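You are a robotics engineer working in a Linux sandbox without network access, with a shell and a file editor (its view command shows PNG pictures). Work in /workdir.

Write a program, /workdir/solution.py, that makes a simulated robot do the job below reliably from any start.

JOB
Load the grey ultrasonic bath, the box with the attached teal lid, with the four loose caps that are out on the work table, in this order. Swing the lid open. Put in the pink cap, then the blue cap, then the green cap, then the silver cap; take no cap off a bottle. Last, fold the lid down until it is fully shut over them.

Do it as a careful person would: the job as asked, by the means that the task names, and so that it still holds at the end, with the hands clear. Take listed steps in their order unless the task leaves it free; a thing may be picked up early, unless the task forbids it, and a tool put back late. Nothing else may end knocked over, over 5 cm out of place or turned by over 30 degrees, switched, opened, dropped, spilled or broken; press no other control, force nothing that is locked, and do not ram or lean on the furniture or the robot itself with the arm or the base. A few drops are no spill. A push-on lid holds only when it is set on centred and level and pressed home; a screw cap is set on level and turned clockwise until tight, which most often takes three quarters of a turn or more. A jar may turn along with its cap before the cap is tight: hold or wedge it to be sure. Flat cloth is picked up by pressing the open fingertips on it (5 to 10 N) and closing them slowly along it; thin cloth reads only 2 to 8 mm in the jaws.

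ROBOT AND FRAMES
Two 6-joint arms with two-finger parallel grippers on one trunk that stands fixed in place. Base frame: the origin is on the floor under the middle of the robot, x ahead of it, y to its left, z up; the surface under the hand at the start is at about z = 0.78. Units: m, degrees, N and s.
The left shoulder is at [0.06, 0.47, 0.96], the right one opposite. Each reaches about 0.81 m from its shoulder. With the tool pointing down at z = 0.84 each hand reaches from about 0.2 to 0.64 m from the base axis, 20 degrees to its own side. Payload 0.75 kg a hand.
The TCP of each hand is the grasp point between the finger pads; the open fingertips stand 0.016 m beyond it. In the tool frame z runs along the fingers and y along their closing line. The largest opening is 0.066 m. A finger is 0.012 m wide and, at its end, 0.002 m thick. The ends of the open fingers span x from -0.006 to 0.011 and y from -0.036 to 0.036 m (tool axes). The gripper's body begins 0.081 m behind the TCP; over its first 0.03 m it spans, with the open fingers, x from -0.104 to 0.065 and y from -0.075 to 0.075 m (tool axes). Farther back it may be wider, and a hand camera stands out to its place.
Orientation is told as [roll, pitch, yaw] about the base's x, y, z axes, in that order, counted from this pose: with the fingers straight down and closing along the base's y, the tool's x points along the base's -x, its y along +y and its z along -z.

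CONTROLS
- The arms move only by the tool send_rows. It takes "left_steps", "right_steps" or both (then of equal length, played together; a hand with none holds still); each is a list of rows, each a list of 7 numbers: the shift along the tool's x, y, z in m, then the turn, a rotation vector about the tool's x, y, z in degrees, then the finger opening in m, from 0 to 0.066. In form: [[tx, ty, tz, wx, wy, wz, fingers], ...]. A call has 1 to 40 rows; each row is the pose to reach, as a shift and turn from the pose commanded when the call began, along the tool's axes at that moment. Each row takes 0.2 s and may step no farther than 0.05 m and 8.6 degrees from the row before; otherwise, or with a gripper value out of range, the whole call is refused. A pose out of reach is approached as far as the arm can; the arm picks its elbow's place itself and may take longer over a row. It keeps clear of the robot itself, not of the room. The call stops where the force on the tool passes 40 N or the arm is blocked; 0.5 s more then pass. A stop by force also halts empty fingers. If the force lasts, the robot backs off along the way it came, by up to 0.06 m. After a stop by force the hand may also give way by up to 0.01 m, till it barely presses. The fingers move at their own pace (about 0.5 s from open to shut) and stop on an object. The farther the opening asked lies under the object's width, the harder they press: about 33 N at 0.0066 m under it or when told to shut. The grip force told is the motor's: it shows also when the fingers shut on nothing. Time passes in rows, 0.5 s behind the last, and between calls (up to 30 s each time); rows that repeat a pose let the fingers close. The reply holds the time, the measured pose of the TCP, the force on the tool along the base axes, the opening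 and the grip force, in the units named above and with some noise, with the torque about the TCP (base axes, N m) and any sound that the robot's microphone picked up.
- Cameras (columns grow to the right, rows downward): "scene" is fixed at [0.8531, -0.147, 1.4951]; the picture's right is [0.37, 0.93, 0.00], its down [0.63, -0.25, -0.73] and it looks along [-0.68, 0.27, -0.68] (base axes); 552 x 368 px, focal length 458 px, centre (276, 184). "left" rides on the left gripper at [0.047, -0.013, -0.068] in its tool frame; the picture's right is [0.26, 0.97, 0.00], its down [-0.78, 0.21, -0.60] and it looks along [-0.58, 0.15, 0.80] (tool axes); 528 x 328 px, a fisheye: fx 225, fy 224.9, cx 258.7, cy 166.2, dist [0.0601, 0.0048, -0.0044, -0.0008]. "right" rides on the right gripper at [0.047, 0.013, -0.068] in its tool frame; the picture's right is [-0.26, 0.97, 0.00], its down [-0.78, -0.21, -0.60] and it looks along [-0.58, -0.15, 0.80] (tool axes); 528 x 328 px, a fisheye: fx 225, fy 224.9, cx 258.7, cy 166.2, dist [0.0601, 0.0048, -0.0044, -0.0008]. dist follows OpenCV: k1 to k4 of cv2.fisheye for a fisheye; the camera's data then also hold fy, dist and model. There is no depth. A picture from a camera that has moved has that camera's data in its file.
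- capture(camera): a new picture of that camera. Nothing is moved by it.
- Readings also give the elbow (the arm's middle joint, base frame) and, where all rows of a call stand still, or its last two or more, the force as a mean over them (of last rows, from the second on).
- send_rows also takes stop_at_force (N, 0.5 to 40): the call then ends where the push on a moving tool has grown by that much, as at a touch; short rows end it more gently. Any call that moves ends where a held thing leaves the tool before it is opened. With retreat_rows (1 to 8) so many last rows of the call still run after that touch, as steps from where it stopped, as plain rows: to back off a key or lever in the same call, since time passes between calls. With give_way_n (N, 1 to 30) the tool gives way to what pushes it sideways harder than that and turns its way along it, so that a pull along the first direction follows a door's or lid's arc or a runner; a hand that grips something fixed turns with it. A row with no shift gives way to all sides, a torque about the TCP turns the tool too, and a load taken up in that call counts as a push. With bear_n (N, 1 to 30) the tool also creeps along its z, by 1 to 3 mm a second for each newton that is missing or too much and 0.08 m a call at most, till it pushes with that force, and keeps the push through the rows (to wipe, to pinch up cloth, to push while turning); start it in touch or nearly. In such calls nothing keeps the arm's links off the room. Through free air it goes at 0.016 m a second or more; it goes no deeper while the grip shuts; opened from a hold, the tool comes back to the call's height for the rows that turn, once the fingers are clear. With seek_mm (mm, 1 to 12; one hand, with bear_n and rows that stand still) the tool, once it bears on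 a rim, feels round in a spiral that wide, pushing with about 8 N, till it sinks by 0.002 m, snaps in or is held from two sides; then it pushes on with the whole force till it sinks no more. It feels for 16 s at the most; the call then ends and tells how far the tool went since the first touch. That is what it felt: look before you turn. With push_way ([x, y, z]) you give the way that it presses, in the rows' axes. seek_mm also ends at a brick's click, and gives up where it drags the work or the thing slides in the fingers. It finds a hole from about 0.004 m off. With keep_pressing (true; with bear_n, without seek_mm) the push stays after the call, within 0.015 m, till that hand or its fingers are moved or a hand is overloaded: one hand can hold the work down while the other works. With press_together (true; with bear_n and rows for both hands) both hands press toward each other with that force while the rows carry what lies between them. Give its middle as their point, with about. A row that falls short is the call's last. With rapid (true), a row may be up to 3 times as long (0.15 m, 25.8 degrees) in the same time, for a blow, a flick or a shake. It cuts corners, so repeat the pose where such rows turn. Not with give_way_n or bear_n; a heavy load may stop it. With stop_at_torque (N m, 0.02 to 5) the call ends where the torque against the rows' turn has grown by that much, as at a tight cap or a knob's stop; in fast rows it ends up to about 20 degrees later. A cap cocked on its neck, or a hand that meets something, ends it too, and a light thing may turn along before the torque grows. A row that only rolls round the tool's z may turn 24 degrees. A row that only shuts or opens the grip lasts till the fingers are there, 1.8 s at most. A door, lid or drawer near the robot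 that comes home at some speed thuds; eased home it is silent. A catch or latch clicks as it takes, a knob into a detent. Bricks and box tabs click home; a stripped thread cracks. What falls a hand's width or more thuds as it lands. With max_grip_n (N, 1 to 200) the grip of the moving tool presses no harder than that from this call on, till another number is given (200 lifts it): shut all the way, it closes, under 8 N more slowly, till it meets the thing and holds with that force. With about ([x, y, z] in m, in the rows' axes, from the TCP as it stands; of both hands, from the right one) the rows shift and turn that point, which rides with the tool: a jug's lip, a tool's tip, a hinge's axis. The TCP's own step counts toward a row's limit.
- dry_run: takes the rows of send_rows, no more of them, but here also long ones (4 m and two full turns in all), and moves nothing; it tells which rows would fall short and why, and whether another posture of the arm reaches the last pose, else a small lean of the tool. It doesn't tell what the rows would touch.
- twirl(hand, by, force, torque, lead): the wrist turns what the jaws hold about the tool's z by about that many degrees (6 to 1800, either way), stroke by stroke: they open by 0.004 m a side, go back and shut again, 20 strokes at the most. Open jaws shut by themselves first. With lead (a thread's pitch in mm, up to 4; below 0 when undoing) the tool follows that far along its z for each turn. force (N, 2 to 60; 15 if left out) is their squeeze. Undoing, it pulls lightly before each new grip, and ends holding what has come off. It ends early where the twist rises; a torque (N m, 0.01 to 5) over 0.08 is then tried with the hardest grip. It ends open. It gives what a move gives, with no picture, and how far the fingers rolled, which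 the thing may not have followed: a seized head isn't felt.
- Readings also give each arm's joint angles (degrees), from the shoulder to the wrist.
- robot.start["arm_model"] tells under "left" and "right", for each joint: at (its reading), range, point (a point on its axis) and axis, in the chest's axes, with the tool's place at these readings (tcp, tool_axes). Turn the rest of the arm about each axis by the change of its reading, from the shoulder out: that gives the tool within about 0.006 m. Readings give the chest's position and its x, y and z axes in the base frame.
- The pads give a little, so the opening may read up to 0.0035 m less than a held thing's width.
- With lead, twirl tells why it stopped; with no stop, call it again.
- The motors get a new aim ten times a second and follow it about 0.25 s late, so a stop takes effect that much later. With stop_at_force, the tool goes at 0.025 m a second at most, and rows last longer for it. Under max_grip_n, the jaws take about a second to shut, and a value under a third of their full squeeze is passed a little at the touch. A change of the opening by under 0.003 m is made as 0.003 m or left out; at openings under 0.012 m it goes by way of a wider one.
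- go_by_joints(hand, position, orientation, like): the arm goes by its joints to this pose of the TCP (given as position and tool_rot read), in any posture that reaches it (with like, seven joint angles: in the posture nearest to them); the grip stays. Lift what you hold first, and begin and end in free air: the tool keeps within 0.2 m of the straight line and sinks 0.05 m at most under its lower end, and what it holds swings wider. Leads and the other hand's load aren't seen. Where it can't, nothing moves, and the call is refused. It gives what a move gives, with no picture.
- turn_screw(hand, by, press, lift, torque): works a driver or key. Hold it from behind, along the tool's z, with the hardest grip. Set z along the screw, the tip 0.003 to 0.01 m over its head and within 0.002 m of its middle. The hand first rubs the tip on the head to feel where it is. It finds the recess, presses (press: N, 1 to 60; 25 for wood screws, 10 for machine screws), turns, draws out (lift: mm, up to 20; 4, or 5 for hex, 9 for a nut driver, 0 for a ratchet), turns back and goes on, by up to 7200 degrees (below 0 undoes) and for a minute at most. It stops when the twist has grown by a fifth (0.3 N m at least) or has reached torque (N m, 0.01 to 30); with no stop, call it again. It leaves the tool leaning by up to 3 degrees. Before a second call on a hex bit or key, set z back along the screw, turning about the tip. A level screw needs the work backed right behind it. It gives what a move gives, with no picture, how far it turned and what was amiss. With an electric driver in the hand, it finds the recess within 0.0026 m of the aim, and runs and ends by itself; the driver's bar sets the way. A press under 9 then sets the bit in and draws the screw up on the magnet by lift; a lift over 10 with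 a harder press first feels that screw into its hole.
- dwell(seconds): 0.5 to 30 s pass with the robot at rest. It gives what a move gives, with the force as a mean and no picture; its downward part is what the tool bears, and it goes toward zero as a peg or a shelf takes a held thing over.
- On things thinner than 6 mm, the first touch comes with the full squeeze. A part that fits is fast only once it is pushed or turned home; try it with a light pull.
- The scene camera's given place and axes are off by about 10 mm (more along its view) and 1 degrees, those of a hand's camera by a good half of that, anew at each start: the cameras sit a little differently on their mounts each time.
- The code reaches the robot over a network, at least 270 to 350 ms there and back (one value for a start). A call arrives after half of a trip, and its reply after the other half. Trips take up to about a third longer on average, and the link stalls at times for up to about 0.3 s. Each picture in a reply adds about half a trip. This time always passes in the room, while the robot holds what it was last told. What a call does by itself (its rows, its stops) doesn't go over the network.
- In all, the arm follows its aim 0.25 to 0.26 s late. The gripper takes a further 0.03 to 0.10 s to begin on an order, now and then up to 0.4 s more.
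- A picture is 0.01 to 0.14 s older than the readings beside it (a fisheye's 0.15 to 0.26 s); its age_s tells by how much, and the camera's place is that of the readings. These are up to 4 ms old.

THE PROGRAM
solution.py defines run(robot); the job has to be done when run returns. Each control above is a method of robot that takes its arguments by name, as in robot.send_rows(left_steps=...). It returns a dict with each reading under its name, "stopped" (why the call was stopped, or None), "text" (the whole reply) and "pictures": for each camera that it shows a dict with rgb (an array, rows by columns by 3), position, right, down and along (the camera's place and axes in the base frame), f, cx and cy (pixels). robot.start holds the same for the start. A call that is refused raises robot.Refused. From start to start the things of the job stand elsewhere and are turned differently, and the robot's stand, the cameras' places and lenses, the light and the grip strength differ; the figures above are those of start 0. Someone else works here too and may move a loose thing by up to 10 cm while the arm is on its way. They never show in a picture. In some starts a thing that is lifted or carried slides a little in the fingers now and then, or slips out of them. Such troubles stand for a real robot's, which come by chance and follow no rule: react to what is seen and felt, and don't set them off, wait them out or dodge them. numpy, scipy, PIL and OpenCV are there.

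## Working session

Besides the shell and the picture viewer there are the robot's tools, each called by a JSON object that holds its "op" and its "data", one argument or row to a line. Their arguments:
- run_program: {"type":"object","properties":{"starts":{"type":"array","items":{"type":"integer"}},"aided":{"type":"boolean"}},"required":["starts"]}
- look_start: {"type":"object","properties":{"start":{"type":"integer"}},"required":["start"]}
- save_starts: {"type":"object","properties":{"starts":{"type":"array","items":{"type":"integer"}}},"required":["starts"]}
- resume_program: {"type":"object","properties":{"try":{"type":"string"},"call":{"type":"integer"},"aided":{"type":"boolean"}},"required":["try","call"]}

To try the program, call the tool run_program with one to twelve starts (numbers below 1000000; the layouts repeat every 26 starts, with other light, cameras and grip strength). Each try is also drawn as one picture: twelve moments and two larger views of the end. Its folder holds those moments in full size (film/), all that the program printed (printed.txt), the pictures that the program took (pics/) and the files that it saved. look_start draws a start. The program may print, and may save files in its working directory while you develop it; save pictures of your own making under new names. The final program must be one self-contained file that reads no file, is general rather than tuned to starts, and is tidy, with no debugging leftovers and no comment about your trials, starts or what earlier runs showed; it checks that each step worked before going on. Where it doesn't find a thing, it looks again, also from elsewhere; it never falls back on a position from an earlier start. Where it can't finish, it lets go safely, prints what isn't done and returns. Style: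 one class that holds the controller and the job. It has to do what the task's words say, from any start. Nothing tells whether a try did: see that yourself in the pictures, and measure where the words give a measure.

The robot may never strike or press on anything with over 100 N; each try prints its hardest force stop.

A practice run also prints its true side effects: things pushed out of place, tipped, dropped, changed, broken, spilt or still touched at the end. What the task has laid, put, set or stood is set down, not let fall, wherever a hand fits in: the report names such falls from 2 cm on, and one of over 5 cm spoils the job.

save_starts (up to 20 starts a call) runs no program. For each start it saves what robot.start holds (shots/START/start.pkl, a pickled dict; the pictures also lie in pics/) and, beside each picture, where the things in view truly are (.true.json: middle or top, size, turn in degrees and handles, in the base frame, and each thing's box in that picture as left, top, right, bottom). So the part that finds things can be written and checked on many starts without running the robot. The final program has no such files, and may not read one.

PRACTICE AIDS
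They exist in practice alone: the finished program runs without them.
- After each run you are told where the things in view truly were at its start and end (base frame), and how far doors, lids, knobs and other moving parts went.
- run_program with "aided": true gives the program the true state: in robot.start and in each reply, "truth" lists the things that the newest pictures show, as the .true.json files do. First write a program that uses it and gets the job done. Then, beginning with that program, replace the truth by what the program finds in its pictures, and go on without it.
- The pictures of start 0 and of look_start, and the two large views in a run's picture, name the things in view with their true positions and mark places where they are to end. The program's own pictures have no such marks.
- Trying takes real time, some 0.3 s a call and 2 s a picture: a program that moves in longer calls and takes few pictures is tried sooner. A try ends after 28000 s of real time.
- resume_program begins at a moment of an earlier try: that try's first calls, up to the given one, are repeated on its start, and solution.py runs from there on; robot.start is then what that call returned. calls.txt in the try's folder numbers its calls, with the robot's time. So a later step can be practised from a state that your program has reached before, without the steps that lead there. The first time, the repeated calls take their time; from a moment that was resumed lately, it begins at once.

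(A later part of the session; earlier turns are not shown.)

```bash
cd /workdir && sed -n 1,520p solution.py
```

```text
"""Load the four loose caps into the ultrasonic bath, then shut its lid.

The joint readings and the camera mounts are several millimetres and degrees off, so a Kalman
filter estimates these errors together with the places of the bath, its lid and the caps, from
outlines in the pictures. Every move is searched against a model of the hand and of the things
round it, and is sent with the friction of the joints made up for.
Lengths are in metres and angles in radians.
"""
from types import SimpleNamespace

import cv2
import numpy as np
from scipy.ndimage import distance_transform_edt, map_coordinates
from scipy.spatial.transform import Rotation

DEG = np.pi / 180
X, Y, Z = 0, 1, 2
SQUARE = np.array([[1, 1, 0], [1, -1, 0], [-1, 1, 0], [-1, -1, 0]])

# The robot.
HANDS = ("left", "right")
SIDE = {"left": 1, "right": -1}
OTHER = {"left": "right", "right": "left"}
SHOULDER = {hand: np.array([0.06, 0.47 * SIDE[hand], 0.96]) for hand in HANDS}
PARKING = {hand: np.array([0.28, 0.42 * SIDE[hand], 1.1]) for hand in HANDS}
UPPER_ARM, CRANK, FOREARM, WRIST = np.hypot(0.3, 0.06), np.arctan2(0.06, 0.3), 0.3, 0.1997
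LOWEST = np.array([-100, -60, 28, -145, 14, -158]) * DEG
HIGHEST = np.array([100, 65, 140, 145, 108, 158]) * DEG
# A joint's reading less its command, turning up and turning down; and per metre of the arm's stretch.
LAG = np.array([[-0.14, -0.5, -0.1, -0.25, -0.2, -0.27], [0.17, 0.0, 0.75, 0.3, 0.25, 0.27]]) * DEG
LAG_BY_STRETCH = np.array([[0, 1.5, 0, 0, 0, 0], [0, 5.15, 0, 0, 0, 0]]) * DEG
# The shift and the swing of a row at full pace.
ROW = (0.036, 7.5 * DEG)
DOWN = np.diag([-1.0, 1.0, -1.0])
WIDE_OPEN = 0.066
PAD_X = 0.004
# Sections of a finger: z, lowest and highest x, inner and outer y beyond half the opening.
FINGER = np.array([[-0.073, -0.020, 0.020, 0.006, 0.026],
                   [-0.048, -0.028, 0.028, 0.006, 0.026],
                   [-0.033, -0.018, 0.023, 0.004, 0.022],
                   [-0.012, -0.0105, 0.0165, 0.002, 0.0138],
                   [0.016, -0.001, 0.009, 0.0, 0.001]])
# Boxes round the fingertips, the fingers and the body of a hand: centre and half size.
HAND_BOXES = (((0, 0, -0.002), (0.017, 0.022, 0.018)), ((0, 0, -0.045), (0.028, 0.036, 0.03)),
              ((-0.022, 0, -0.16), (0.092, 0.078, 0.09)))
# The outline of a fingertip as the hand's camera sees it.
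FINGERTIP = np.array([[0.01459, 0.01377, -0.012], [0.00923, 0.00023, 0.016],
                      [-0.00092, 0.0, 0.016], [-0.01046, 0.00251, -0.012]])

# The work. The bath's frame has x along the hinge and y toward it; the lid's lies in the hinge.
TABLE, TANK_FLOOR, RIM = 0.78, 0.835, 0.901
WORK_AREA = np.array([[0.27, -0.38], [0.67, 0.38]])
GRID_STEP = 0.003
TABLE_GRID = np.stack(np.meshgrid(*(np.arange(*ends, GRID_STEP) for ends in WORK_AREA.T),
                                  [TABLE + 0.005]), -1)[:, :, 0]
BODY_HALF = np.array([0.088, 0.056])
TANK_HALF, TANK_CORNER = np.array([0.074, 0.042]), 0.012
HINGE = np.array([0.0, 0.060, RIM])
LID_CENTRE, LID_HALF = np.array([0.0, -0.0615, 0.0015]), np.array([0.088, 0.056, 0.0015])
BAR, BAR_HALF, BAR_RADIUS = np.array([0.0, -0.080, 0.029]), 0.028, 0.004
CAP_SIZE = {"pink": (0.0105, 0.0135), "blue": (0.0105, 0.0135),
            "green": (0.0105, 0.0135), "silver": (0.0085, 0.014)}

# The angles to which the lid is led, and those by which it is judged.
LID_OPEN, LID_HOME = 97 * DEG, -3 * DEG
LID_OPEN_ENOUGH, LID_STAYS, LID_SHUT = 88 * DEG, 68 * DEG, 3 * DEG
LID_GAP, LID_FORCE, CAP_FORCE = 0.024, 8, 14
LID_GRIP, CAP_GRIP = np.array([PAD_X, 0, 0.004]), np.array([PAD_X, 0, 0.008])
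# Where the lid can be pinched: the place, how far along the hinge from it, and the tool's rolls.
LID_HOLDS = {"bar": (BAR, 0.012, (-80 * DEG, 50 * DEG)),
             "edge": (np.array([0, -0.107, 0.0015]), 0.078, (-98 * DEG, -82 * DEG))}
HANDOVER_ANGLES, HANDOVER_COST, RELAY_COST = (20 * DEG, 30 * DEG, 45 * DEG), 7, 7
# A move that costs this much breaks a joint's limit or touches something.
UNSAFE = 100

# The filter's state.
BATH, LID, BATH_AND_LID = slice(0, 3), 3, slice(0, 4)
OFFSETS = {"left": slice(4, 10), "right": slice(10, 16)}
MOUNT = {"left": slice(16, 22), "right": slice(22, 28), "scene": slice(28, 34)}
PLAY = slice(34, 40)
CAP = {name: slice(40 + 3 * i, 43 + 3 * i) for i, name in enumerate(CAP_SIZE)}
BATH_DOUBT = np.array([0.08, 0.08, 2.0])
OFFSET_DOUBT = np.array([1.3, 1.3, 1.3, 2.3, 2.3, 2.3]) * DEG
PLAY_DOUBT = np.array([0.08, 0.08, 0.1, 0.25, 0.25, 0.25]) * DEG
HAND_MOUNT_DOUBT = np.repeat([0.0055, 0.5 * DEG], 3)
SCENE_MOUNT_DOUBT = np.repeat([0.010, 1.0 * DEG], 3)
CAP_DOUBT = np.array([0.02, 0.02, 0.3])
LID_MOVED_DOUBT = np.array([0.006, 0.006, 2 * DEG, 60 * DEG])
BATH_MOVED_DOUBT = np.array([0.06, 0.06, 20 * DEG, 3 * DEG])


# ---------------------------------------------------------------------------- geometry

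def norm(v):
    return np.linalg.norm(v, axis=-1)


def unit(v):
    return v / (norm(v)[..., None] + 1e-12)


def dot(a, b):
    return (a * b).sum(-1)


def vector(*parts):
    return np.stack(np.broadcast_arrays(*parts), -1)


def apply(R, v):
    return (R @ np.asarray(v)[..., None])[..., 0]


def back(R):
    return np.swapaxes(R, -1, -2)


def turn(axis, angle):
    """Rotation matrices about one of the axes."""
    i, j = (axis + 1) % 3, (axis + 2) % 3
    R = np.zeros(np.shape(angle) + (3, 3))
    R[..., axis, axis] = 1
    R[..., i, i] = R[..., j, j] = np.cos(angle)
    R[..., j, i] = np.sin(angle)
    R[..., i, j] = -np.sin(angle)
    return R


def aimed(heading, lean, side):
    """Tool orientation: down, turned to a heading, leant about its closing line and across it."""
    return turn(Z, heading) @ turn(X, side) @ turn(Y, lean) @ DOWN


def forward(hand, q):
    """Position and orientation of the tool, and the elbow's place, at these joint angles."""
    swivel = turn(Z, q[..., 0])
    elbow = SHOULDER[hand] + UPPER_ARM * (swivel @ turn(Y, q[..., 1] + CRANK))[..., Z]
    forearm = swivel @ turn(Y, q[..., 1] + q[..., 2])
    R = forearm @ turn(Z, q[..., 3]) @ turn(Y, q[..., 4]) @ turn(Z, q[..., 5])
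    return elbow + FOREARM * forearm[..., Z] + WRIST * R[..., Z], R, elbow


def inverse(hand, p, R):
    """Joint angles for a pose of the tool; out of reach, the elbow's falls below its range."""
    w = p - WRIST * R[..., Z] - SHOULDER[hand]
    swivel = np.arctan2(w[..., Y], w[..., X])
    c = (dot(w, w) - UPPER_ARM ** 2 - FOREARM ** 2) / (2 * UPPER_ARM * FOREARM)
    bend = np.arccos(np.clip(c, -1, 1)) - np.maximum(c - 1, 0)
    lift = (np.arctan2(norm(w[..., :2]), w[..., Z])
            - np.arctan2(FOREARM * np.sin(bend), UPPER_ARM + FOREARM * np.cos(bend)))
    M = back(turn(Z, swivel) @ turn(Y, lift + bend)) @ R
    return vector(swivel, lift - CRANK, bend + CRANK, np.arctan2(M[..., 1, 2], M[..., 0, 2]),
                  np.arccos(np.clip(M[..., 2, 2], -1, 1)), np.arctan2(M[..., 2, 1], -M[..., 2, 0]))


def step_sizes(hand, path, shift, swing):
    """The steps of a joint path, in units of this shift or this swing."""
    p, R, _ = forward(hand, path)
    swings = np.maximum(Rotation.from_matrix(back(R[:-1]) @ R[1:]).magnitude(),
                        np.abs(np.diff(path, axis=0)).max(1))
    return np.maximum(norm(np.diff(p, axis=0)) / shift, swings / swing)


def subdivide(hand, path, shift, swing):
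    """The joint path in steps that shift and swing the tool by no more than about this much."""
    counts = step_sizes(hand, path, shift, swing).astype(int) + 1
    return np.vstack([path[:1]] + [np.linspace(a, b, n + 1)[1:]
                                   for a, b, n in zip(path, path[1:], counts)])


def resample(path, times, count):
    """The path, whose points are passed at these times, at so many even times."""
    return vector(*(np.interp(np.linspace(times[0], times[-1], count), times, joint) for joint in path.T))


def paced(hand, path, pace):
    """The joint path in even steps, which are shorter where the arm is nearly straight."""
    path = subdivide(hand, path, 0.01, 2 * DEG)
    speeds = pace * np.interp(path[1:, 2], [30 * DEG, 60 * DEG], [0.4, 1])
    rows = np.r_[0, np.cumsum(step_sizes(hand, path, *ROW) / speeds + 1e-9)]
    return resample(path, rows, int(rows[-1]) + 2)


def joint_lags(hand, q):
    """How far friction and weight keep each joint from its command, turning up and turning down."""
    p, R, _ = forward(hand, q)
    return LAG + LAG_BY_STRETCH * norm((p - WRIST / 2 * R[:, Z] - SHOULDER[hand])[:2])


def hand_spheres(hand, gap):
    """Centres in the tool's frame and radii of spheres that cover the hand and its wrist."""
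    z = np.linspace(FINGER[0, 0], FINGER[-1, 0], 11)
    low, high, inner, outer = (np.interp(z, FINGER[:, 0], column) for column in FINGER.T[1:])
    edges = [(low, inner), (high, inner), (low, outer), (high, outer), ((low + high) / 2, outer)]
    fingers = [vector(x, sign * (y + gap / 2), z, 0.0) for x, y in edges for sign in (1, -1)]
    rail = [(x, y, -0.087, 0.016) for x in (-0.008, 0.008) for y in np.linspace(-0.064, 0.064, 7)]
    housing = [(x, y, z, 0.02) for x, z in ((-0.1, -0.11), (-0.08, -0.122)) for y in (-0.01, 0.01)]
    rest = [(-0.05, 0, -0.12, 0.02), (-0.015, 0, -0.11, 0.033), (0.028, 0, -0.095, 0.016),
            (0.052, -0.015 * SIDE[hand], -0.082, 0.016),
            (0, 0, -0.14, 0.035), (0, 0, -0.17, 0.035), (0, 0, -0.2, 0.035)]
    spheres = np.vstack(fingers + rail + housing + rest)
    return spheres[:, :3], spheres[:, 3]


def box_distance(points, centre, half):
    """Signed distance from a box; the points' coordinates come as a list of arrays."""
    beyond = [np.abs(p - float(c)) - float(h) for p, c, h in zip(points, centre, half)]
    outside = np.sqrt(sum(np.maximum(d, 0) ** 2 for d in beyond))
    return outside + np.minimum(np.maximum.reduce(beyond), 0)


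def lid_pose(state):
    """The lid's frame for states that begin with the bath's x, y, heading and the lid's angle."""
    bath = turn(Z, state[..., 2])
    origin = vector(state[..., 0], state[..., 1], 0.0) + bath @ HINGE
    return origin, bath @ turn(X, -state[..., LID])


def lid_slant(state, eye):
    """How squarely the lid faces an eye: 1 from straight over it, 0 from its edge."""
    origin, axes = lid_pose(state)
    return np.abs(unit(eye - origin - axes @ LID_CENTRE) @ axes[:, Z])


def evolve(rng, cost, population, spread, rounds=8, brood=300, bounds=(-np.inf, np.inf)):
    """Random search: mutate the best of a population by ever less. Gives them and their costs."""
    costs = cost(population)
    for k in range(rounds):
        best = np.argsort(costs)[:max(4, brood // 10)]
        parents = population[rng.choice(best, brood)]
        sizes = 0.04 ** (k / rounds) * rng.uniform(0.2, 1.0, (brood, 1))
        young = np.clip(parents + sizes * spread * rng.normal(size=parents.shape), *bounds)
        population, costs = np.vstack([population[best], young]), np.r_[costs[best], cost(young)]
    return population[costs.argmin()], costs.min()


# ---------------------------------------------------------------------------- pictures

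def project(lens, Q):
    """Pixels of points given in the camera's frame."""
    focal = np.array([lens["f"], lens.get("fy", lens["f"])])
    centre = np.array([lens["cx"], lens["cy"]]) - 0.5
    if lens.get("model") != "fisheye":
        return centre + focal * Q[..., :2] / np.maximum(Q[..., 2:], 1e-3)
    angle = np.minimum(np.arctan2(norm(Q[..., :2]), Q[..., Z]), 1.6)
    bent = angle * np.polyval([*lens["dist"][::-1], 1], angle ** 2)
    return centre + focal * unit(Q[..., :2]) * bent[..., None]


def pick(image, pixels):
    """The image's values at the nearest pixels."""
    height, width = image.shape[:2]
    at = np.clip(pixels + 0.5, 0, [width - 1, height - 1]).astype(int)
    return image[at[..., 1], at[..., 0]]


def log_colours(smooth):
    """Green over red, blue over green and brightness, as logarithms."""
    red, green, blue = np.moveaxis(np.log(smooth + 6), -1, 0)
    return vector(green - red, blue - green, green)


def valid_pixels(lens):
    """Where the picture shows the room: off its border, and inside a fisheye's circle."""
    height, width = lens["rgb"].shape[:2]
    valid = np.zeros((height, width), bool)
    valid[2:-2, 2:-2] = True
    if lens.get("model") == "fisheye":
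        rows, columns = np.indices(valid.shape)
        valid &= np.hypot(columns - lens["cx"], rows - lens["cy"]) < 0.475 * width
    return valid


def small_blots(mask):
    """The parts of a mask that are small and compact."""
    _, labels, stats, _ = cv2.connectedComponentsWithStats(mask.astype(np.uint8))
    width, height, area = stats[:, 2:].T
    return ((np.maximum(width, height) < 70) & (area > 0.5 * width * height))[labels]


def classify(colours, valid):
    """For each part, an image: 1 where it has the part's colour, -1 where not, 0 if unsure.
    The silver cap is a mirror: it is as grey as the table, but for dark blots."""
    a, b, light = np.moveaxis(colours, -1, 0)
    masks = {"lid": (a > 0.14) & (np.abs(b) < 0.35 * a) & (b < 0.08),
             "pink": (a < -0.2) & (b > -0.02 * a) & (b < -0.5 * a) & (light > -2.5),
             "blue": (a > 0.18) & (b > 0.2 * a) & (b < 0.8 * a) & (light > -2),
             "green": (b < -0.18) & (a > -0.15 * b) & (a < -0.9 * b) & (light > -2),
             "silver": np.where(light > -1.0, np.hypot(a, b) < 0.12, small_blots(light <= -1.0)),
             "fingers": light < -0.6}
    other = np.where(light > -0.7, -1, 0)
    square = np.ones((3, 3), np.uint8)
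    return {part: np.where(cv2.morphologyEx(mask.astype(np.uint8), cv2.MORPH_OPEN, square), 1, other)
            * valid for part, mask in masks.items()}


def edge_directions(smooth):
    """Doubled-angle direction of the sharp edge at each pixel, fading to nothing in the grain."""
    sharp = smooth - cv2.GaussianBlur(smooth, (0, 0), 3)
    gx, gy = (cv2.Sobel(sharp, cv2.CV_32F, *order) / 8 for order in ((1, 0), (0, 1)))
    tensor = vector(dot(gx, gx) - dot(gy, gy), 2 * dot(gx, gy), dot(gx, gx) + dot(gy, gy))
    tensor = cv2.GaussianBlur(tensor, (0, 0), 0.7)
    grain = 3 * np.percentile(tensor[..., 2][smooth[..., 1] > 40], 30) + 1
    return tensor[..., :2] / (tensor[..., 2:] + grain)


def find_edges(view, part, pixels, normals, reach):
    """How far along each normal the part's edge lies, and where one was found."""
    steps = np.arange(-reach - 0.75, reach + 0.8, 0.25)
    line = pixels[:, None] + steps[:, None] * normals[:, None]
    profile = vector(*(map_coordinates(plane, [line[..., 1], line[..., 0]], order=1, mode="nearest")
                       for plane in np.moveaxis(view.smooth, -1, 0)))
    contrast = norm(profile[:, 6:] - profile[:, :-6])
    steps, line = steps[3:-3], line[:, 3:-3]
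    inside, outside = (pick(view.kinds[part], line + k * normals[:, None]) for k in (-2.5, 3))
    fits = (inside == 1) & ((outside != 0) if part == "silver" else (outside == -1))
    peak = (contrast * fits * np.exp(-0.5 * (steps / reach) ** 2)).argmax(1)[:, None]
    top = np.take_along_axis(contrast, peak, 1)
    weights = np.maximum(contrast - 0.7 * top, 0) * (np.abs(steps - steps[peak]) < 1.6) + 1e-9
    found = np.take_along_axis(fits, peak, 1) & (top > 3) & (np.abs(steps[peak]) < reach - 0.2)
    return weights @ steps / weights.sum(1), found[:, 0]


def lid_outline(eye):
    """Points on the lid's silhouette as seen from eye, and outward directions; in its frame."""
    eye = eye - LID_CENTRE
    points, outward = [], []
    for axis, count in ((X, 14), (Y, 22)):
        for sign in (1, -1):
            edge = np.zeros((count, 3))
            edge[:, axis] = sign * LID_HALF[axis]
            edge[:, 1 - axis] = np.linspace(-1, 1, count) * (LID_HALF[1 - axis] - 0.005)
            edge[:, Z] = LID_HALF[Z] * np.sign(eye[Z]) * np.sign(LID_HALF[axis] - sign * eye[axis])
            across = unit(np.cross(np.eye(3)[1 - axis], edge - eye))
            points.append(edge + LID_CENTRE)
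            outward.append(across * np.sign(dot(across, edge))[:, None])
    return np.vstack(points), np.vstack(outward)


def fingers_outline(eye, gap):
    """Points on the fingertips' silhouettes, and outward directions; in the tool's frame."""
    points, outward = [], []
    for sign in (1, -1):
        corners = (FINGERTIP + [0, gap / 2, 0]) * [1, sign, 1]
        for a, b, count in zip(corners, corners[1:], (12, 3, 12)):
            edge = np.linspace(a, b, count + 2)[1:-1]
            across = unit(np.cross(b - a, edge - eye))
            points.append(edge)
            outward.append(across * np.sign(dot(across, edge - corners.mean(0)))[:, None])
    return np.vstack(points), np.vstack(outward)


def cap_outline(eye, radius, half):
    """Points on a cap's silhouette and, last, on the inner rim of the end that faces the eye, with
    outward directions; in its frame, z being its axis."""
    sight = unit(-eye)[..., None, :]
    facing = -np.sign(sight[..., Z])
    sideways = unit(np.cross([0.0, 0.0, 1.0], sight))
    arc = np.linspace(35, 145, 8) * DEG
    angles = np.r_[arc, -arc, np.repeat([0, np.pi], 4), np.zeros(8)] - facing * np.r_[np.zeros(24), arc]
    flattening = np.abs(sight[..., Z]) + 1e-6
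    outward = unit((flattening * np.cos(angles))[..., None] * sideways
                   + np.sin(angles)[..., None] * np.cross(sight, sideways))
    ends = np.sign(outward[..., Z] - radius * sight[..., Z] / norm(eye)[..., None])
    ends[..., 16:24] = np.tile(np.linspace(-0.7, 0.7, 4), 2)
    ends[..., 24:] = facing
    return radius * unit(outward * [1, 1, 0]) + vector(0, 0, half * ends), outward


class BathLoader:
    """The estimate of the scene, the controller of both arms and the job."""

    def __init__(self, robot):
        self.robot = robot
        self.reading = robot.start
        self.troubles = (RuntimeError, np.linalg.LinAlgError, robot.Refused)
        self.rng = np.random.default_rng(0)
        doubts = np.r_[BATH_DOUBT, 0.3 * DEG, OFFSET_DOUBT, OFFSET_DOUBT, HAND_MOUNT_DOUBT,
                       HAND_MOUNT_DOUBT, SCENE_MOUNT_DOUBT, PLAY_DOUBT, np.tile(CAP_DOUBT, 4)]
        self.state = np.zeros(len(doubts))
        self.state[:2] = WORK_AREA.mean(0)
        self.covariance = np.diag(doubts ** 2)
        self.bath_known = False
        self.caps = {name: SimpleNamespace(known=False, lying=False, floor=TABLE)
                     for name in CAP_SIZE}
        self.white = {}
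        self.mounts = {}
        self.gap = {hand: WIDE_OPEN for hand in HANDS}
        self.command = {}
        self.extra_lag = {hand: np.zeros_like(LAG) for hand in HANDS}
        self.adrift = set(HANDS)
        self.stance = dict.fromkeys(HANDS)
        self.held = None
        self.seen = set()
        self.bath_in_doubt = False
        self.touched = set()
        self.over_tank = set()
        self.failed_picks = []
        self.table = WORK_AREA.copy()
        self.cord = np.zeros(TABLE_GRID.shape[:2], bool)
        self.cord_distance = np.ones(self.cord.shape)

    # ------------------------------------------------------------------------ seeing

    def tool_reading(self, hand):
        rotation = Rotation.from_euler("xyz", self.reading[f"{hand}_tool_rot"], degrees=True)
        return np.array(self.reading[f"{hand}_position"]), rotation.as_matrix() @ DOWN

    def forget(self, where, doubt):
        """Make a part of the state this uncertain, and independent of the rest."""
        self.covariance[where, :] = self.covariance[:, where] = 0
        self.covariance[where, where] = np.diag(np.square(doubt))

    def prepare(self, camera, lens):
        """A picture with its camera's place (on the hand, for a hand's camera) and its colours."""
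        p = np.array(lens["position"])
        R = Rotation.from_matrix(np.c_[lens["right"], lens["down"], lens["along"]]).as_matrix()
        view = SimpleNamespace(camera=camera, lens=lens, p=p, R=R, valid=valid_pixels(lens))
        if camera in HANDS:
            tool, axes = self.tool_reading(camera)
            view.p, view.R = axes.T @ (p - tool), axes.T @ R
            view.joints = inverse(camera, tool, axes)
            view.gap = self.reading[f"{camera}_finger_gap"]
            self.mounts[camera] = view.p
        self.state[PLAY] = 0
        self.forget(PLAY, PLAY_DOUBT)
        view.smooth = cv2.GaussianBlur(lens["rgb"].astype(np.float32), (0, 0), 0.8)
        colours = log_colours(view.smooth)
        if camera not in self.white:
            self.white[camera] = self.table_colour(view, colours)
        view.kinds = classify(colours - self.white[camera], view.valid)
        view.edges = edge_directions(view.smooth)
        view.plain = cv2.erode((view.kinds["silver"] == 1).astype(np.uint8), np.ones((5, 5), np.uint8)) > 0
        return view

    def table_colour(self, view, colours):
        """How the grey table looks to this camera."""
        spots = vector(*np.meshgrid(np.arange(0.3, 0.6, 0.01), np.arange(-0.4, 0.4, 0.01)), TABLE)
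        pixels = self.pixels(view, spots)
        seen = pick(colours, pixels)[pick(view.valid, pixels)]
        if len(seen) < 50:
            seen = colours[view.valid]
        seen = seen[norm(seen[:, :2]) <= max(0.2, np.percentile(norm(seen[:, :2]), 20))]
        return np.median(seen[seen[:, 2] > np.percentile(seen[:, 2], 75) - 0.4], 0)

    def camera_pose(self, view, state):
        """Where a view's camera truly was, for one state or for many."""
        error = state[..., MOUNT[view.camera]]
        p = view.p + error[..., :3]
        R = turn(X, error[..., 3]) @ turn(Y, error[..., 4]) @ turn(Z, error[..., 5]) @ view.R
        if view.camera in HANDS:
            tool, axes = self.part_pose("fingers", state, view)
            return tool + apply(axes, p), axes @ R
        return p, R

    def part_pose(self, part, state, view=None):
        """The frame of the lid, of the fingers in a view, or of a cap."""
        if part == "lid":
            return lid_pose(state)
        if part == "fingers":
            joints = view.joints + state[..., OFFSETS[view.camera]] + state[..., PLAY]
            return forward(view.camera, joints)[:2]
        return self.cap_pose(part, state[..., CAP[part]], self.caps[part])

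    @staticmethod
    def cap_pose(name, place, rest):
        radius, half = CAP_SIZE[name]
        height = rest.floor + (radius if rest.lying else half)
        return (vector(place[..., X], place[..., Y], height),
                turn(Z, place[..., 2]) @ turn(Y, rest.lying * np.pi / 2))

    def pixels(self, view, points):
        p, R = self.camera_pose(view, self.state)
        return project(view.lens, (points - p) @ R)

    def part_pixels(self, view, part, state, points):
        """Pixels of points on a part, for one state or for many."""
        p, R = self.camera_pose(view, state)
        origin, axes = self.part_pose(part, state, view)
        shift = apply(back(R), origin - p)[..., None, :]
        return project(view.lens, points @ (back(axes) @ R) + shift)

    def outline(self, view, part, state):
        """Points on a part's silhouette in a view, and outward directions; in the part's frame."""
        origin, axes = self.part_pose(part, state, view)
        eye = axes.T @ (self.camera_pose(view, state)[0] - origin)
        if part == "lid":
            return lid_outline(eye)
        if part == "fingers":
            return fingers_outline(eye, view.gap)
        points, outward = cap_outline(eye, *CAP_SIZE[part])
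        return points[:24], outward[:24]

    def match(self, view, part, tries=1500):
        """Among the states that the filter allows, the one whose outline suits the picture best."""
        root = np.linalg.cholesky(self.covariance)
        if part == "lid":
            angles = np.linspace(0, 2 * np.pi, 32, endpoint=False)
            ring = vector(np.cos(angles), np.sin(angles), 0.0)
            ring /= np.abs(ring).max(1, keepdims=True)
            layers = [(LID_CENTRE + ring * (LID_HALF - depth), LID_CENTRE + ring * (LID_HALF + depth))
                      for depth in (0.004, 0.012, 0.03)]
        else:
            points, outward = self.outline(view, part, self.state)
            layers = [(points - depth * outward, points + depth * outward) for depth in (0.001, 0.002)]
        inner, outer = (np.vstack(side) for side in zip(*layers))

        def cost(draws):
            states = self.state + draws @ root.T
            inside, outside = (pick(view.kinds[part], self.part_pixels(view, part, states, points))
                               for points in (inner, outer))
            misses = 0.5 * (inside == -1) + 0.5 * (outside == 1) - (inside == 1) * (outside == -1)
            return misses.mean(1) + 0.001 * dot(draws, draws)

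        draws = self.rng.normal(size=(tries, len(self.state))) * self.rng.uniform(0, 1.5, (tries, 1))
        return self.state + root @ evolve(self.rng, cost, draws, 0.5, rounds=9)[0]

    def fuse(self, view, part, state, reaches, least, surprise):
        """Fit a part's outline to the picture's edges, beginning at this state. The filter takes
        the fit if at least that share of the outline is met and it isn't too surprising."""
```

{"op": "run_program", "data": {
  "starts": [78000,78001,78002,78003,78004,78005,78006,78007,78008,78009,78011,78013]
}}

```text
start 78000: the program ran to its end; ended at 441 s after 164 calls; force stops 0; side effects: none; picture: runs/041_start78000/film.png
truly, at the start (base frame, m): bath lid middle [0.43, 0.023, 0.903], turned to -0.0 degrees (shut 0.0, open 100.0); spray cap middle [0.49, 0.2, 0.794], turned -90.0 degrees; spray cap middle [0.45, -0.1, 0.794], turned -90.0 degrees; spray cap middle [0.41, 0.2, 0.794], turned -90.0 degrees; roll-on cap middle [0.38, -0.1, 0.794], turned -90.0 degrees; bath start button middle [0.458, -0.043, 0.836], slid to -0.0 (shut 0.0, open 0.003); ultrasonic bath middle [0.431, 0.028, 0.842], turned -12.0 degrees; ultrasonic bath cord middle [0.584, -0.042, 0.791]
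truly, at the end (base frame, m): bath lid middle [0.43, 0.023, 0.903], turned to -0.0 degrees (shut 0.0, open 100.0); bath top [0.43, 0.025, 0.835], turned -12.0 degrees
truly, parts that move: bath lid turns from 0 (shut) to 100 (open) degrees: -0 at the start, -0 to 99.8 on the way, -0 at the end; bath start button slides from 0 (shut) to 3 (open) mm: -0 at the start, -0 to -0 on the way, -0 at the end
The four caps are in the bath and its lid is shut.

start 78001: the program ran to its end; ended at 470 s after 163 calls; force stops 0; side effects: none; picture: runs/041_start78001/film.png
truly, at the start (base frame, m): bath lid middle [0.412, 0.044, 0.903], turned to -0.0 degrees (shut 0.0, open 100.0); spray cap middle [0.49, 0.2, 0.794], turned -90.0 degrees; spray cap middle [0.45, -0.1, 0.794], turned -90.0 degrees; spray cap middle [0.41, 0.2, 0.794], turned -90.0 degrees; roll-on cap middle [0.38, -0.1, 0.794], turned -90.0 degrees; bath start button middle [0.34, 0.05, 0.836], slid to -0.0 (shut 0.0, open 0.003); ultrasonic bath middle [0.415, 0.041, 0.842], turned -130.0 degrees; ultrasonic bath cord middle [0.469, -0.18, 0.792]
truly, at the end (base frame, m): bath lid middle [0.412, 0.044, 0.903], turned to -0.0 degrees (shut 0.0, open 100.0); ultrasonic bath cord middle [0.468, -0.18, 0.792]
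truly, parts that move: bath lid turns from 0 (shut) to 100 (open) degrees: -0 at the start, -0 to 100 on the way, -0 at the end; bath start button slides from 0 (shut) to 3 (open) mm: -0 at the start, -0 to -0 on the way, -0 at the end
The four caps are in the bath and its lid is shut.

start 78002: the program ran to its end; ended at 492 s after 191 calls; force stops 1, the hardest at 40 N; side effects: none; picture: runs/041_start78002/film.png
truly, at the start (base frame, m): bath lid middle [0.489, -0.005, 0.903], turned to -0.0 degrees (shut 0.0, open 100.0); spray cap middle [0.49, 0.1, 0.794], turned -90.0 degrees; spray cap middle [0.449, -0.201, 0.794], turned -89.0 degrees; spray cap middle [0.41, 0.1, 0.794], turned -90.0 degrees; roll-on cap middle [0.38, -0.2, 0.794], turned -90.0 degrees; ultrasonic bath cord middle [0.471, -0.194, 0.791]; ultrasonic bath middle [0.489, -0.01, 0.842], turned 176.0 degrees
truly, at the end (base frame, m): bath lid middle [0.489, -0.005, 0.903], turned to -0.0 degrees (shut 0.0, open 100.0); spray cap middle [0.49, -0.018, 0.849], turned -68.0 degrees; bath top [0.489, -0.007, 0.835], turned 176.0 degrees; spray cap middle [0.528, -0.022, 0.849], turned -65.0 degrees; spray cap middle [0.455, -0.024, 0.849], turned -117.0 degrees; ultrasonic bath cord middle [0.471, -0.194, 0.791]
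truly, parts that move: bath lid turns from 0 (shut) to 100 (open) degrees: -0 at the start, -0 to 100 on the way, -0 at the end; bath start button slides from 0 (shut) to 3 (open) mm: -0 at the start, -0 to -0 on the way, -0 at the end
The four caps are in the bath and its lid is shut.

start 78003: the program ran to its end; ended at 513 s after 189 calls; force stops 0; side effects: none; picture: runs/041_start78003/film.png
truly, at the start (base frame, m): bath lid middle [0.458, -0.03, 0.903], turned to -0.0 degrees (shut 0.0, open 100.0); spray cap middle [0.49, 0.1, 0.794], turned -90.0 degrees; spray cap middle [0.45, -0.2, 0.794], turned -90.0 degrees; spray cap middle [0.41, 0.1, 0.794], turned -90.0 degrees; roll-on cap middle [0.38, -0.2, 0.794], turned -90.0 degrees; ultrasonic bath middle [0.458, -0.025, 0.842], turned -4.0 degrees; bath start button middle [0.496, -0.091, 0.836], slid to -0.0 (shut 0.0, open 0.003); ultrasonic bath cord middle [0.58, -0.127, 0.791]
truly, at the end (base frame, m): bath lid middle [0.458, -0.03, 0.903], turned to -0.0 degrees (shut 0.0, open 100.0); bath top [0.458, -0.028, 0.835], turned -4.0 degrees
truly, parts that move: bath lid turns from 0 (shut) to 100 (open) degrees: -0 at the start, -0 to 97.7 on the way, -0 at the end; bath start button slides from 0 (shut) to 3 (open) mm: -0 at the start, -0 to -0 on the way, -0 at the end
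The four caps are in the bath and its lid is shut.

start 78004: the program ran to its end; ended at 468 s after 171 calls; force stops 0; side effects: none; picture: runs/041_start78004/film.png
truly, at the start (base frame, m): bath lid middle [0.413, 0.053, 0.903], turned to -0.0 degrees (shut 0.0, open 100.0); spray cap middle [0.49, 0.15, 0.794], turned -90.0 degrees; spray cap middle [0.45, -0.15, 0.794], turned -90.0 degrees; spray cap middle [0.41, 0.15, 0.794], turned -90.0 degrees; roll-on cap middle [0.38, -0.15, 0.794], turned -90.0 degrees; bath start button middle [0.362, 0.103, 0.836], slid to -0.0 (shut 0.0, open 0.003); ultrasonic bath middle [0.413, 0.048, 0.842], turned -171.0 degrees; ultrasonic bath cord middle [0.456, -0.141, 0.791]
truly, at the end (base frame, m): bath lid middle [0.413, 0.052, 0.903], turned to -0.0 degrees (shut 0.0, open 100.0); spray cap middle [0.445, 0.045, 0.849], turned -102.0 degrees; bath top [0.413, 0.051, 0.835], turned -171.0 degrees; spray cap middle [0.399, 0.063, 0.849], turned 2.0 degrees; spray cap middle [0.379, 0.036, 0.849], turned -108.0 degrees
truly, parts that move: bath lid turns from 0 (shut) to 100 (open) degrees: -0 at the start, -0 to 99.1 on the way, -0 at the end; bath start button slides from 0 (shut) to 3 (open) mm: -0 at the start, -0 to -0 on the way, -0 at the end
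The four caps are in the bath and its lid is shut.

start 78005: the program ran to its end; ended at 497 s after 174 calls; force stops 0; side effects: none; picture: runs/041_start78005/film.png
truly, at the start (base frame, m): bath lid middle [0.453, 0.035, 0.903], turned to -0.0 degrees (shut 0.0, open 100.0); spray cap middle [0.49, 0.2, 0.794], turned -90.0 degrees; spray cap middle [0.45, -0.1, 0.794], turned -90.0 degrees; spray cap middle [0.41, 0.2, 0.794], turned -90.0 degrees; roll-on cap middle [0.38, -0.1, 0.794], turned -90.0 degrees; bath start button middle [0.405, -0.019, 0.836], slid to -0.0 (shut 0.0, open 0.003); ultrasonic bath middle [0.458, 0.036, 0.842], turned -78.0 degrees; ultrasonic bath cord middle [0.529, -0.161, 0.795]
truly, at the end (base frame, m): bath lid middle [0.453, 0.035, 0.903], turned to -0.0 degrees (shut 0.0, open 100.0)
truly, parts that move: bath lid turns from 0 (shut) to 100 (open) degrees: -0 at the start, -0 to 96.1 on the way, -0 at the end; bath start button slides from 0 (shut) to 3 (open) mm: -0 at the start, -0 to -0 on the way, -0 at the end
The four caps are in the bath and its lid is shut.

start 78006: the program ran to its end; ended at 496 s after 189 calls; force stops 0; side effects: none; picture: runs/041_start78006/film.png
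truly, at the start (base frame, m): bath lid middle [0.396, 0.007, 0.903], turned to -0.0 degrees (shut 0.0, open 100.0); spray cap middle [0.49, 0.15, 0.794], turned -90.0 degrees; spray cap middle [0.45, -0.15, 0.794], turned -90.0 degrees; spray cap middle [0.41, 0.15, 0.794], turned -90.0 degrees; roll-on cap middle [0.38, -0.15, 0.794], turned -90.0 degrees; bath start button middle [0.427, -0.057, 0.836], slid to -0.0 (shut 0.0, open 0.003); ultrasonic bath middle [0.397, 0.012, 0.842], turned -10.0 degrees; ultrasonic bath cord middle [0.557, -0.082, 0.791]
truly, at the end (base frame, m): bath lid middle [0.396, 0.007, 0.903], turned to -0.0 degrees (shut 0.0, open 100.0); bath top [0.396, 0.009, 0.835], turned -10.0 degrees
truly, parts that move: bath lid turns from 0 (shut) to 100 (open) degrees: -0 at the start, -0 to 99.8 on the way, -0 at the end; bath start button slides from 0 (shut) to 3 (open) mm: -0 at the start, -0 to -0 on the way, -0 at the end
The four caps are in the bath and its lid is shut.

start 78007: the program ran to its end; ended at 471 s after 177 calls; force stops 0; side effects: none; picture: runs/041_start78007/film.png
truly, at the start (base frame, m): bath lid middle [0.435, 0.004, 0.903], turned to -0.0 degrees (shut 0.0, open 100.0); spray cap middle [0.49, 0.15, 0.794], turned -90.0 degrees; spray cap middle [0.45, -0.15, 0.794], turned -90.0 degrees; spray cap middle [0.41, 0.15, 0.794], turned -90.0 degrees; roll-on cap middle [0.38, -0.15, 0.794], turned -90.0 degrees; ultrasonic bath middle [0.432, 0.001, 0.842], turned 137.0 degrees; ultrasonic bath cord middle [0.459, -0.126, 0.791]
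truly, at the end (base frame, m): bath lid middle [0.435, 0.004, 0.903], turned to -0.0 degrees (shut 0.0, open 100.0); spray cap middle [0.417, -0.004, 0.849], turned -108.0 degrees; bath top [0.434, 0.003, 0.835], turned 137.0 degrees; spray cap middle [0.41, 0.04, 0.849], turned -104.0 degrees; spray cap middle [0.453, -0.029, 0.849], turned -146.0 degrees
truly, parts that move: bath lid turns from 0 (shut) to 100 (open) degrees: -0 at the start, -0 to 100 on the way, -0 at the end; bath start button slides from 0 (shut) to 3 (open) mm: -0 at the start, -0 to -0 on the way, -0 at the end
The four caps are in the bath and its lid is shut.

start 78008: the program ran to its end; ended at 448 s after 159 calls; force stops 0; side effects: none; picture: runs/041_start78008/film.png
truly, at the start (base frame, m): bath lid middle [0.351, 0.0, 0.903], turned to -0.0 degrees (shut 0.0, open 100.0); spray cap middle [0.49, 0.15, 0.794], turned -90.0 degrees; spray cap middle [0.45, -0.15, 0.794], turned -90.0 degrees; spray cap middle [0.41, 0.15, 0.794], turned -90.0 degrees; roll-on cap middle [0.38, -0.15, 0.794], turned -90.0 degrees; bath start button middle [0.293, 0.042, 0.836], slid to -0.0 (shut 0.0, open 0.003); ultrasonic bath middle [0.353, -0.005, 0.842], turned -162.0 degrees; ultrasonic bath cord middle [0.436, -0.173, 0.791]
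truly, at the end (base frame, m): bath lid middle [0.352, -0.001, 0.903], turned to -0.0 degrees (shut 0.0, open 100.0); spray cap middle [0.363, -0.019, 0.849], turned -103.0 degrees; bath top [0.352, -0.002, 0.835], turned -162.0 degrees; spray cap middle [0.324, -0.001, 0.849], turned 131.0 degrees; spray cap middle [0.323, -0.03, 0.849], turned -56.0 degrees; ultrasonic bath cord middle [0.436, -0.173, 0.791]
truly, parts that move: bath lid turns from 0 (shut) to 100 (open) degrees: -0 at the start, -0 to 100 on the way, -0 at the end; bath start button slides from 0 (shut) to 3 (open) mm: -0 at the start, -0 to -0 on the way, -0 at the end
The four caps are in the bath and its lid is shut.

start 78009: the program ran to its end; ended at 439 s after 171 calls; force stops 0; side effects: none; picture: runs/041_start78009/film.png
truly, at the start (base frame, m): bath lid middle [0.365, 0.001, 0.903], turned to -0.0 degrees (shut 0.0, open 100.0); spray cap middle [0.49, 0.15, 0.794], turned -90.0 degrees; spray cap middle [0.45, -0.15, 0.794], turned -90.0 degrees; spray cap middle [0.41, 0.15, 0.794], turned -90.0 degrees; roll-on cap middle [0.38, -0.15, 0.794], turned -90.0 degrees; bath start button middle [0.379, -0.069, 0.836], slid to -0.0 (shut 0.0, open 0.003); ultrasonic bath middle [0.367, 0.006, 0.842], turned -24.0 degrees; ultrasonic bath cord middle [0.553, -0.089, 0.791]; ultrasonic bath plug middle [0.65, -0.25, 0.801], turned -90.0 degrees
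truly, at the end (base frame, m): bath lid middle [0.365, 0.002, 0.903], turned to -0.0 degrees (shut 0.0, open 100.0); bath top [0.366, 0.003, 0.835], turned -24.0 degrees
truly, parts that move: bath lid turns from 0 (shut) to 100 (open) degrees: -0 at the start, -0 to 99.4 on the way, -0 at the end; bath start button slides from 0 (shut) to 3 (open) mm: -0 at the start, -0 to -0 on the way, -0 at the end
The four caps are in the bath and its lid is shut.

start 78011: the program ran to its end; ended at 477 s after 170 calls; force stops 2, the hardest at 40 N; side effects: none; picture: runs/041_start78011/film.png
truly, at the start (base frame, m): bath lid middle [0.428, 0.048, 0.903], turned to -0.0 degrees (shut 0.0, open 100.0); spray cap middle [0.49, 0.15, 0.794], turned -90.0 degrees; spray cap middle [0.45, -0.151, 0.794], turned -90.0 degrees; spray cap middle [0.41, 0.15, 0.794], turned -90.0 degrees; roll-on cap middle [0.38, -0.15, 0.794], turned -90.0 degrees; bath start button middle [0.38, 0.101, 0.836], slid to -0.0 (shut 0.0, open 0.003); ultrasonic bath middle [0.428, 0.043, 0.842], turned -174.0 degrees; ultrasonic bath cord middle [0.457, -0.142, 0.791]
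truly, at the end (base frame, m): bath lid middle [0.428, 0.048, 0.903], turned to -0.0 degrees (shut 0.0, open 100.0); spray cap middle [0.419, 0.03, 0.849], turned -111.0 degrees; bath top [0.428, 0.046, 0.835], turned -174.0 degrees; spray cap middle [0.413, 0.059, 0.849], turned -139.0 degrees; spray cap middle [0.467, 0.034, 0.849], turned -100.0 degrees; bath start button middle [0.38, 0.101, 0.836], slid to -0.0 (shut 0.0, open 0.003); ultrasonic bath cord middle [0.457, -0.144, 0.791]
truly, parts that move: bath lid turns from 0 (shut) to 100 (open) degrees: -0 at the start, -0 to 100 on the way, -0 at the end; bath start button slides from 0 (shut) to 3 (open) mm: -0 at the start, -0 to -0 on the way, -0 at the end
The four caps are in the bath and its lid is shut.

start 78013: the program ran to its end; ended at 497 s after 185 calls; force stops 0; side effects: none; picture: runs/041_start78013/film.png
truly, at the start (base frame, m): bath lid middle [0.455, 0.019, 0.903], turned to -0.0 degrees (shut 0.0, open 100.0); spray cap middle [0.49, 0.15, 0.794], turned -90.0 degrees; spray cap middle [0.45, -0.15, 0.794], turned -90.0 degrees; spray cap middle [0.41, 0.15, 0.794], turned -90.0 degrees; roll-on cap middle [0.38, -0.15, 0.794], turned -90.0 degrees; bath start button middle [0.467, 0.09, 0.836], slid to -0.0 (shut 0.0, open 0.003); ultrasonic bath middle [0.452, 0.016, 0.842], turned 135.0 degrees; ultrasonic bath cord middle [0.469, -0.116, 0.791]
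truly, at the end (base frame, m): bath lid middle [0.455, 0.019, 0.903], turned to -0.0 degrees (shut 0.0, open 100.0); spray cap middle [0.451, -0.006, 0.849], turned -90.0 degrees; bath top [0.454, 0.018, 0.835], turned 135.0 degrees; spray cap middle [0.484, 0.015, 0.849], turned 132.0 degrees; spray cap middle [0.449, 0.031, 0.849], turned 13.0 degrees; roll-on cap middle [0.484, -0.033, 0.849], turned 153.0 degrees
truly, parts that move: bath lid turns from 0 (shut) to 100 (open) degrees: -0 at the start, -0 to 100 on the way, -0 at the end; bath start button slides from 0 (shut) to 3 (open) mm: -0 at the start, -0 to -0 on the way, -0 at the end
The four caps are in the bath and its lid is shut.
```

```bash
cd /workdir && rm -f v/a.png; python3 final_check.py runs/041_*; ls runs/041_start78002; for s in 78002 78011; do echo == $s; cat runs/041_start$s/printed.txt; grep -n -i -E "stop|force" runs/041_start$s/calls.txt | head -40; done; head -30 runs/041_start78002/calls.txt
```

```text
calls.txt
film
film.png
pics
printed.txt
solution.py
== 78002
The four caps are in the bath and its lid is shut.
== 78011
The four caps are in the bath and its lid is shut.
1 1.8 s go_by_joints
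2 3.7 s go_by_joints
3 6.5 s send_rows
4 6.8 s capture
5 8.6 s send_rows
6 8.9 s capture
7 11.8 s send_rows
8 12.1 s capture
9 13.8 s send_rows
10 14.0 s capture
11 14.7 s capture
12 15.1 s capture
13 19.7 s send_rows
14 20.0 s capture
15 28.9 s send_rows
16 29.2 s capture
17 33.8 s send_rows
18 34.1 s capture
19 41.2 s send_rows
20 46.6 s send_rows
21 46.9 s capture
22 53.1 s send_rows
23 53.4 s capture
24 59.9 s send_rows
25 64.3 s send_rows
26 64.6 s capture
27 69.4 s send_rows
28 69.7 s capture
29 75.8 s send_rows
30 81.2 s send_rows
```

View /workdir/v/a.png

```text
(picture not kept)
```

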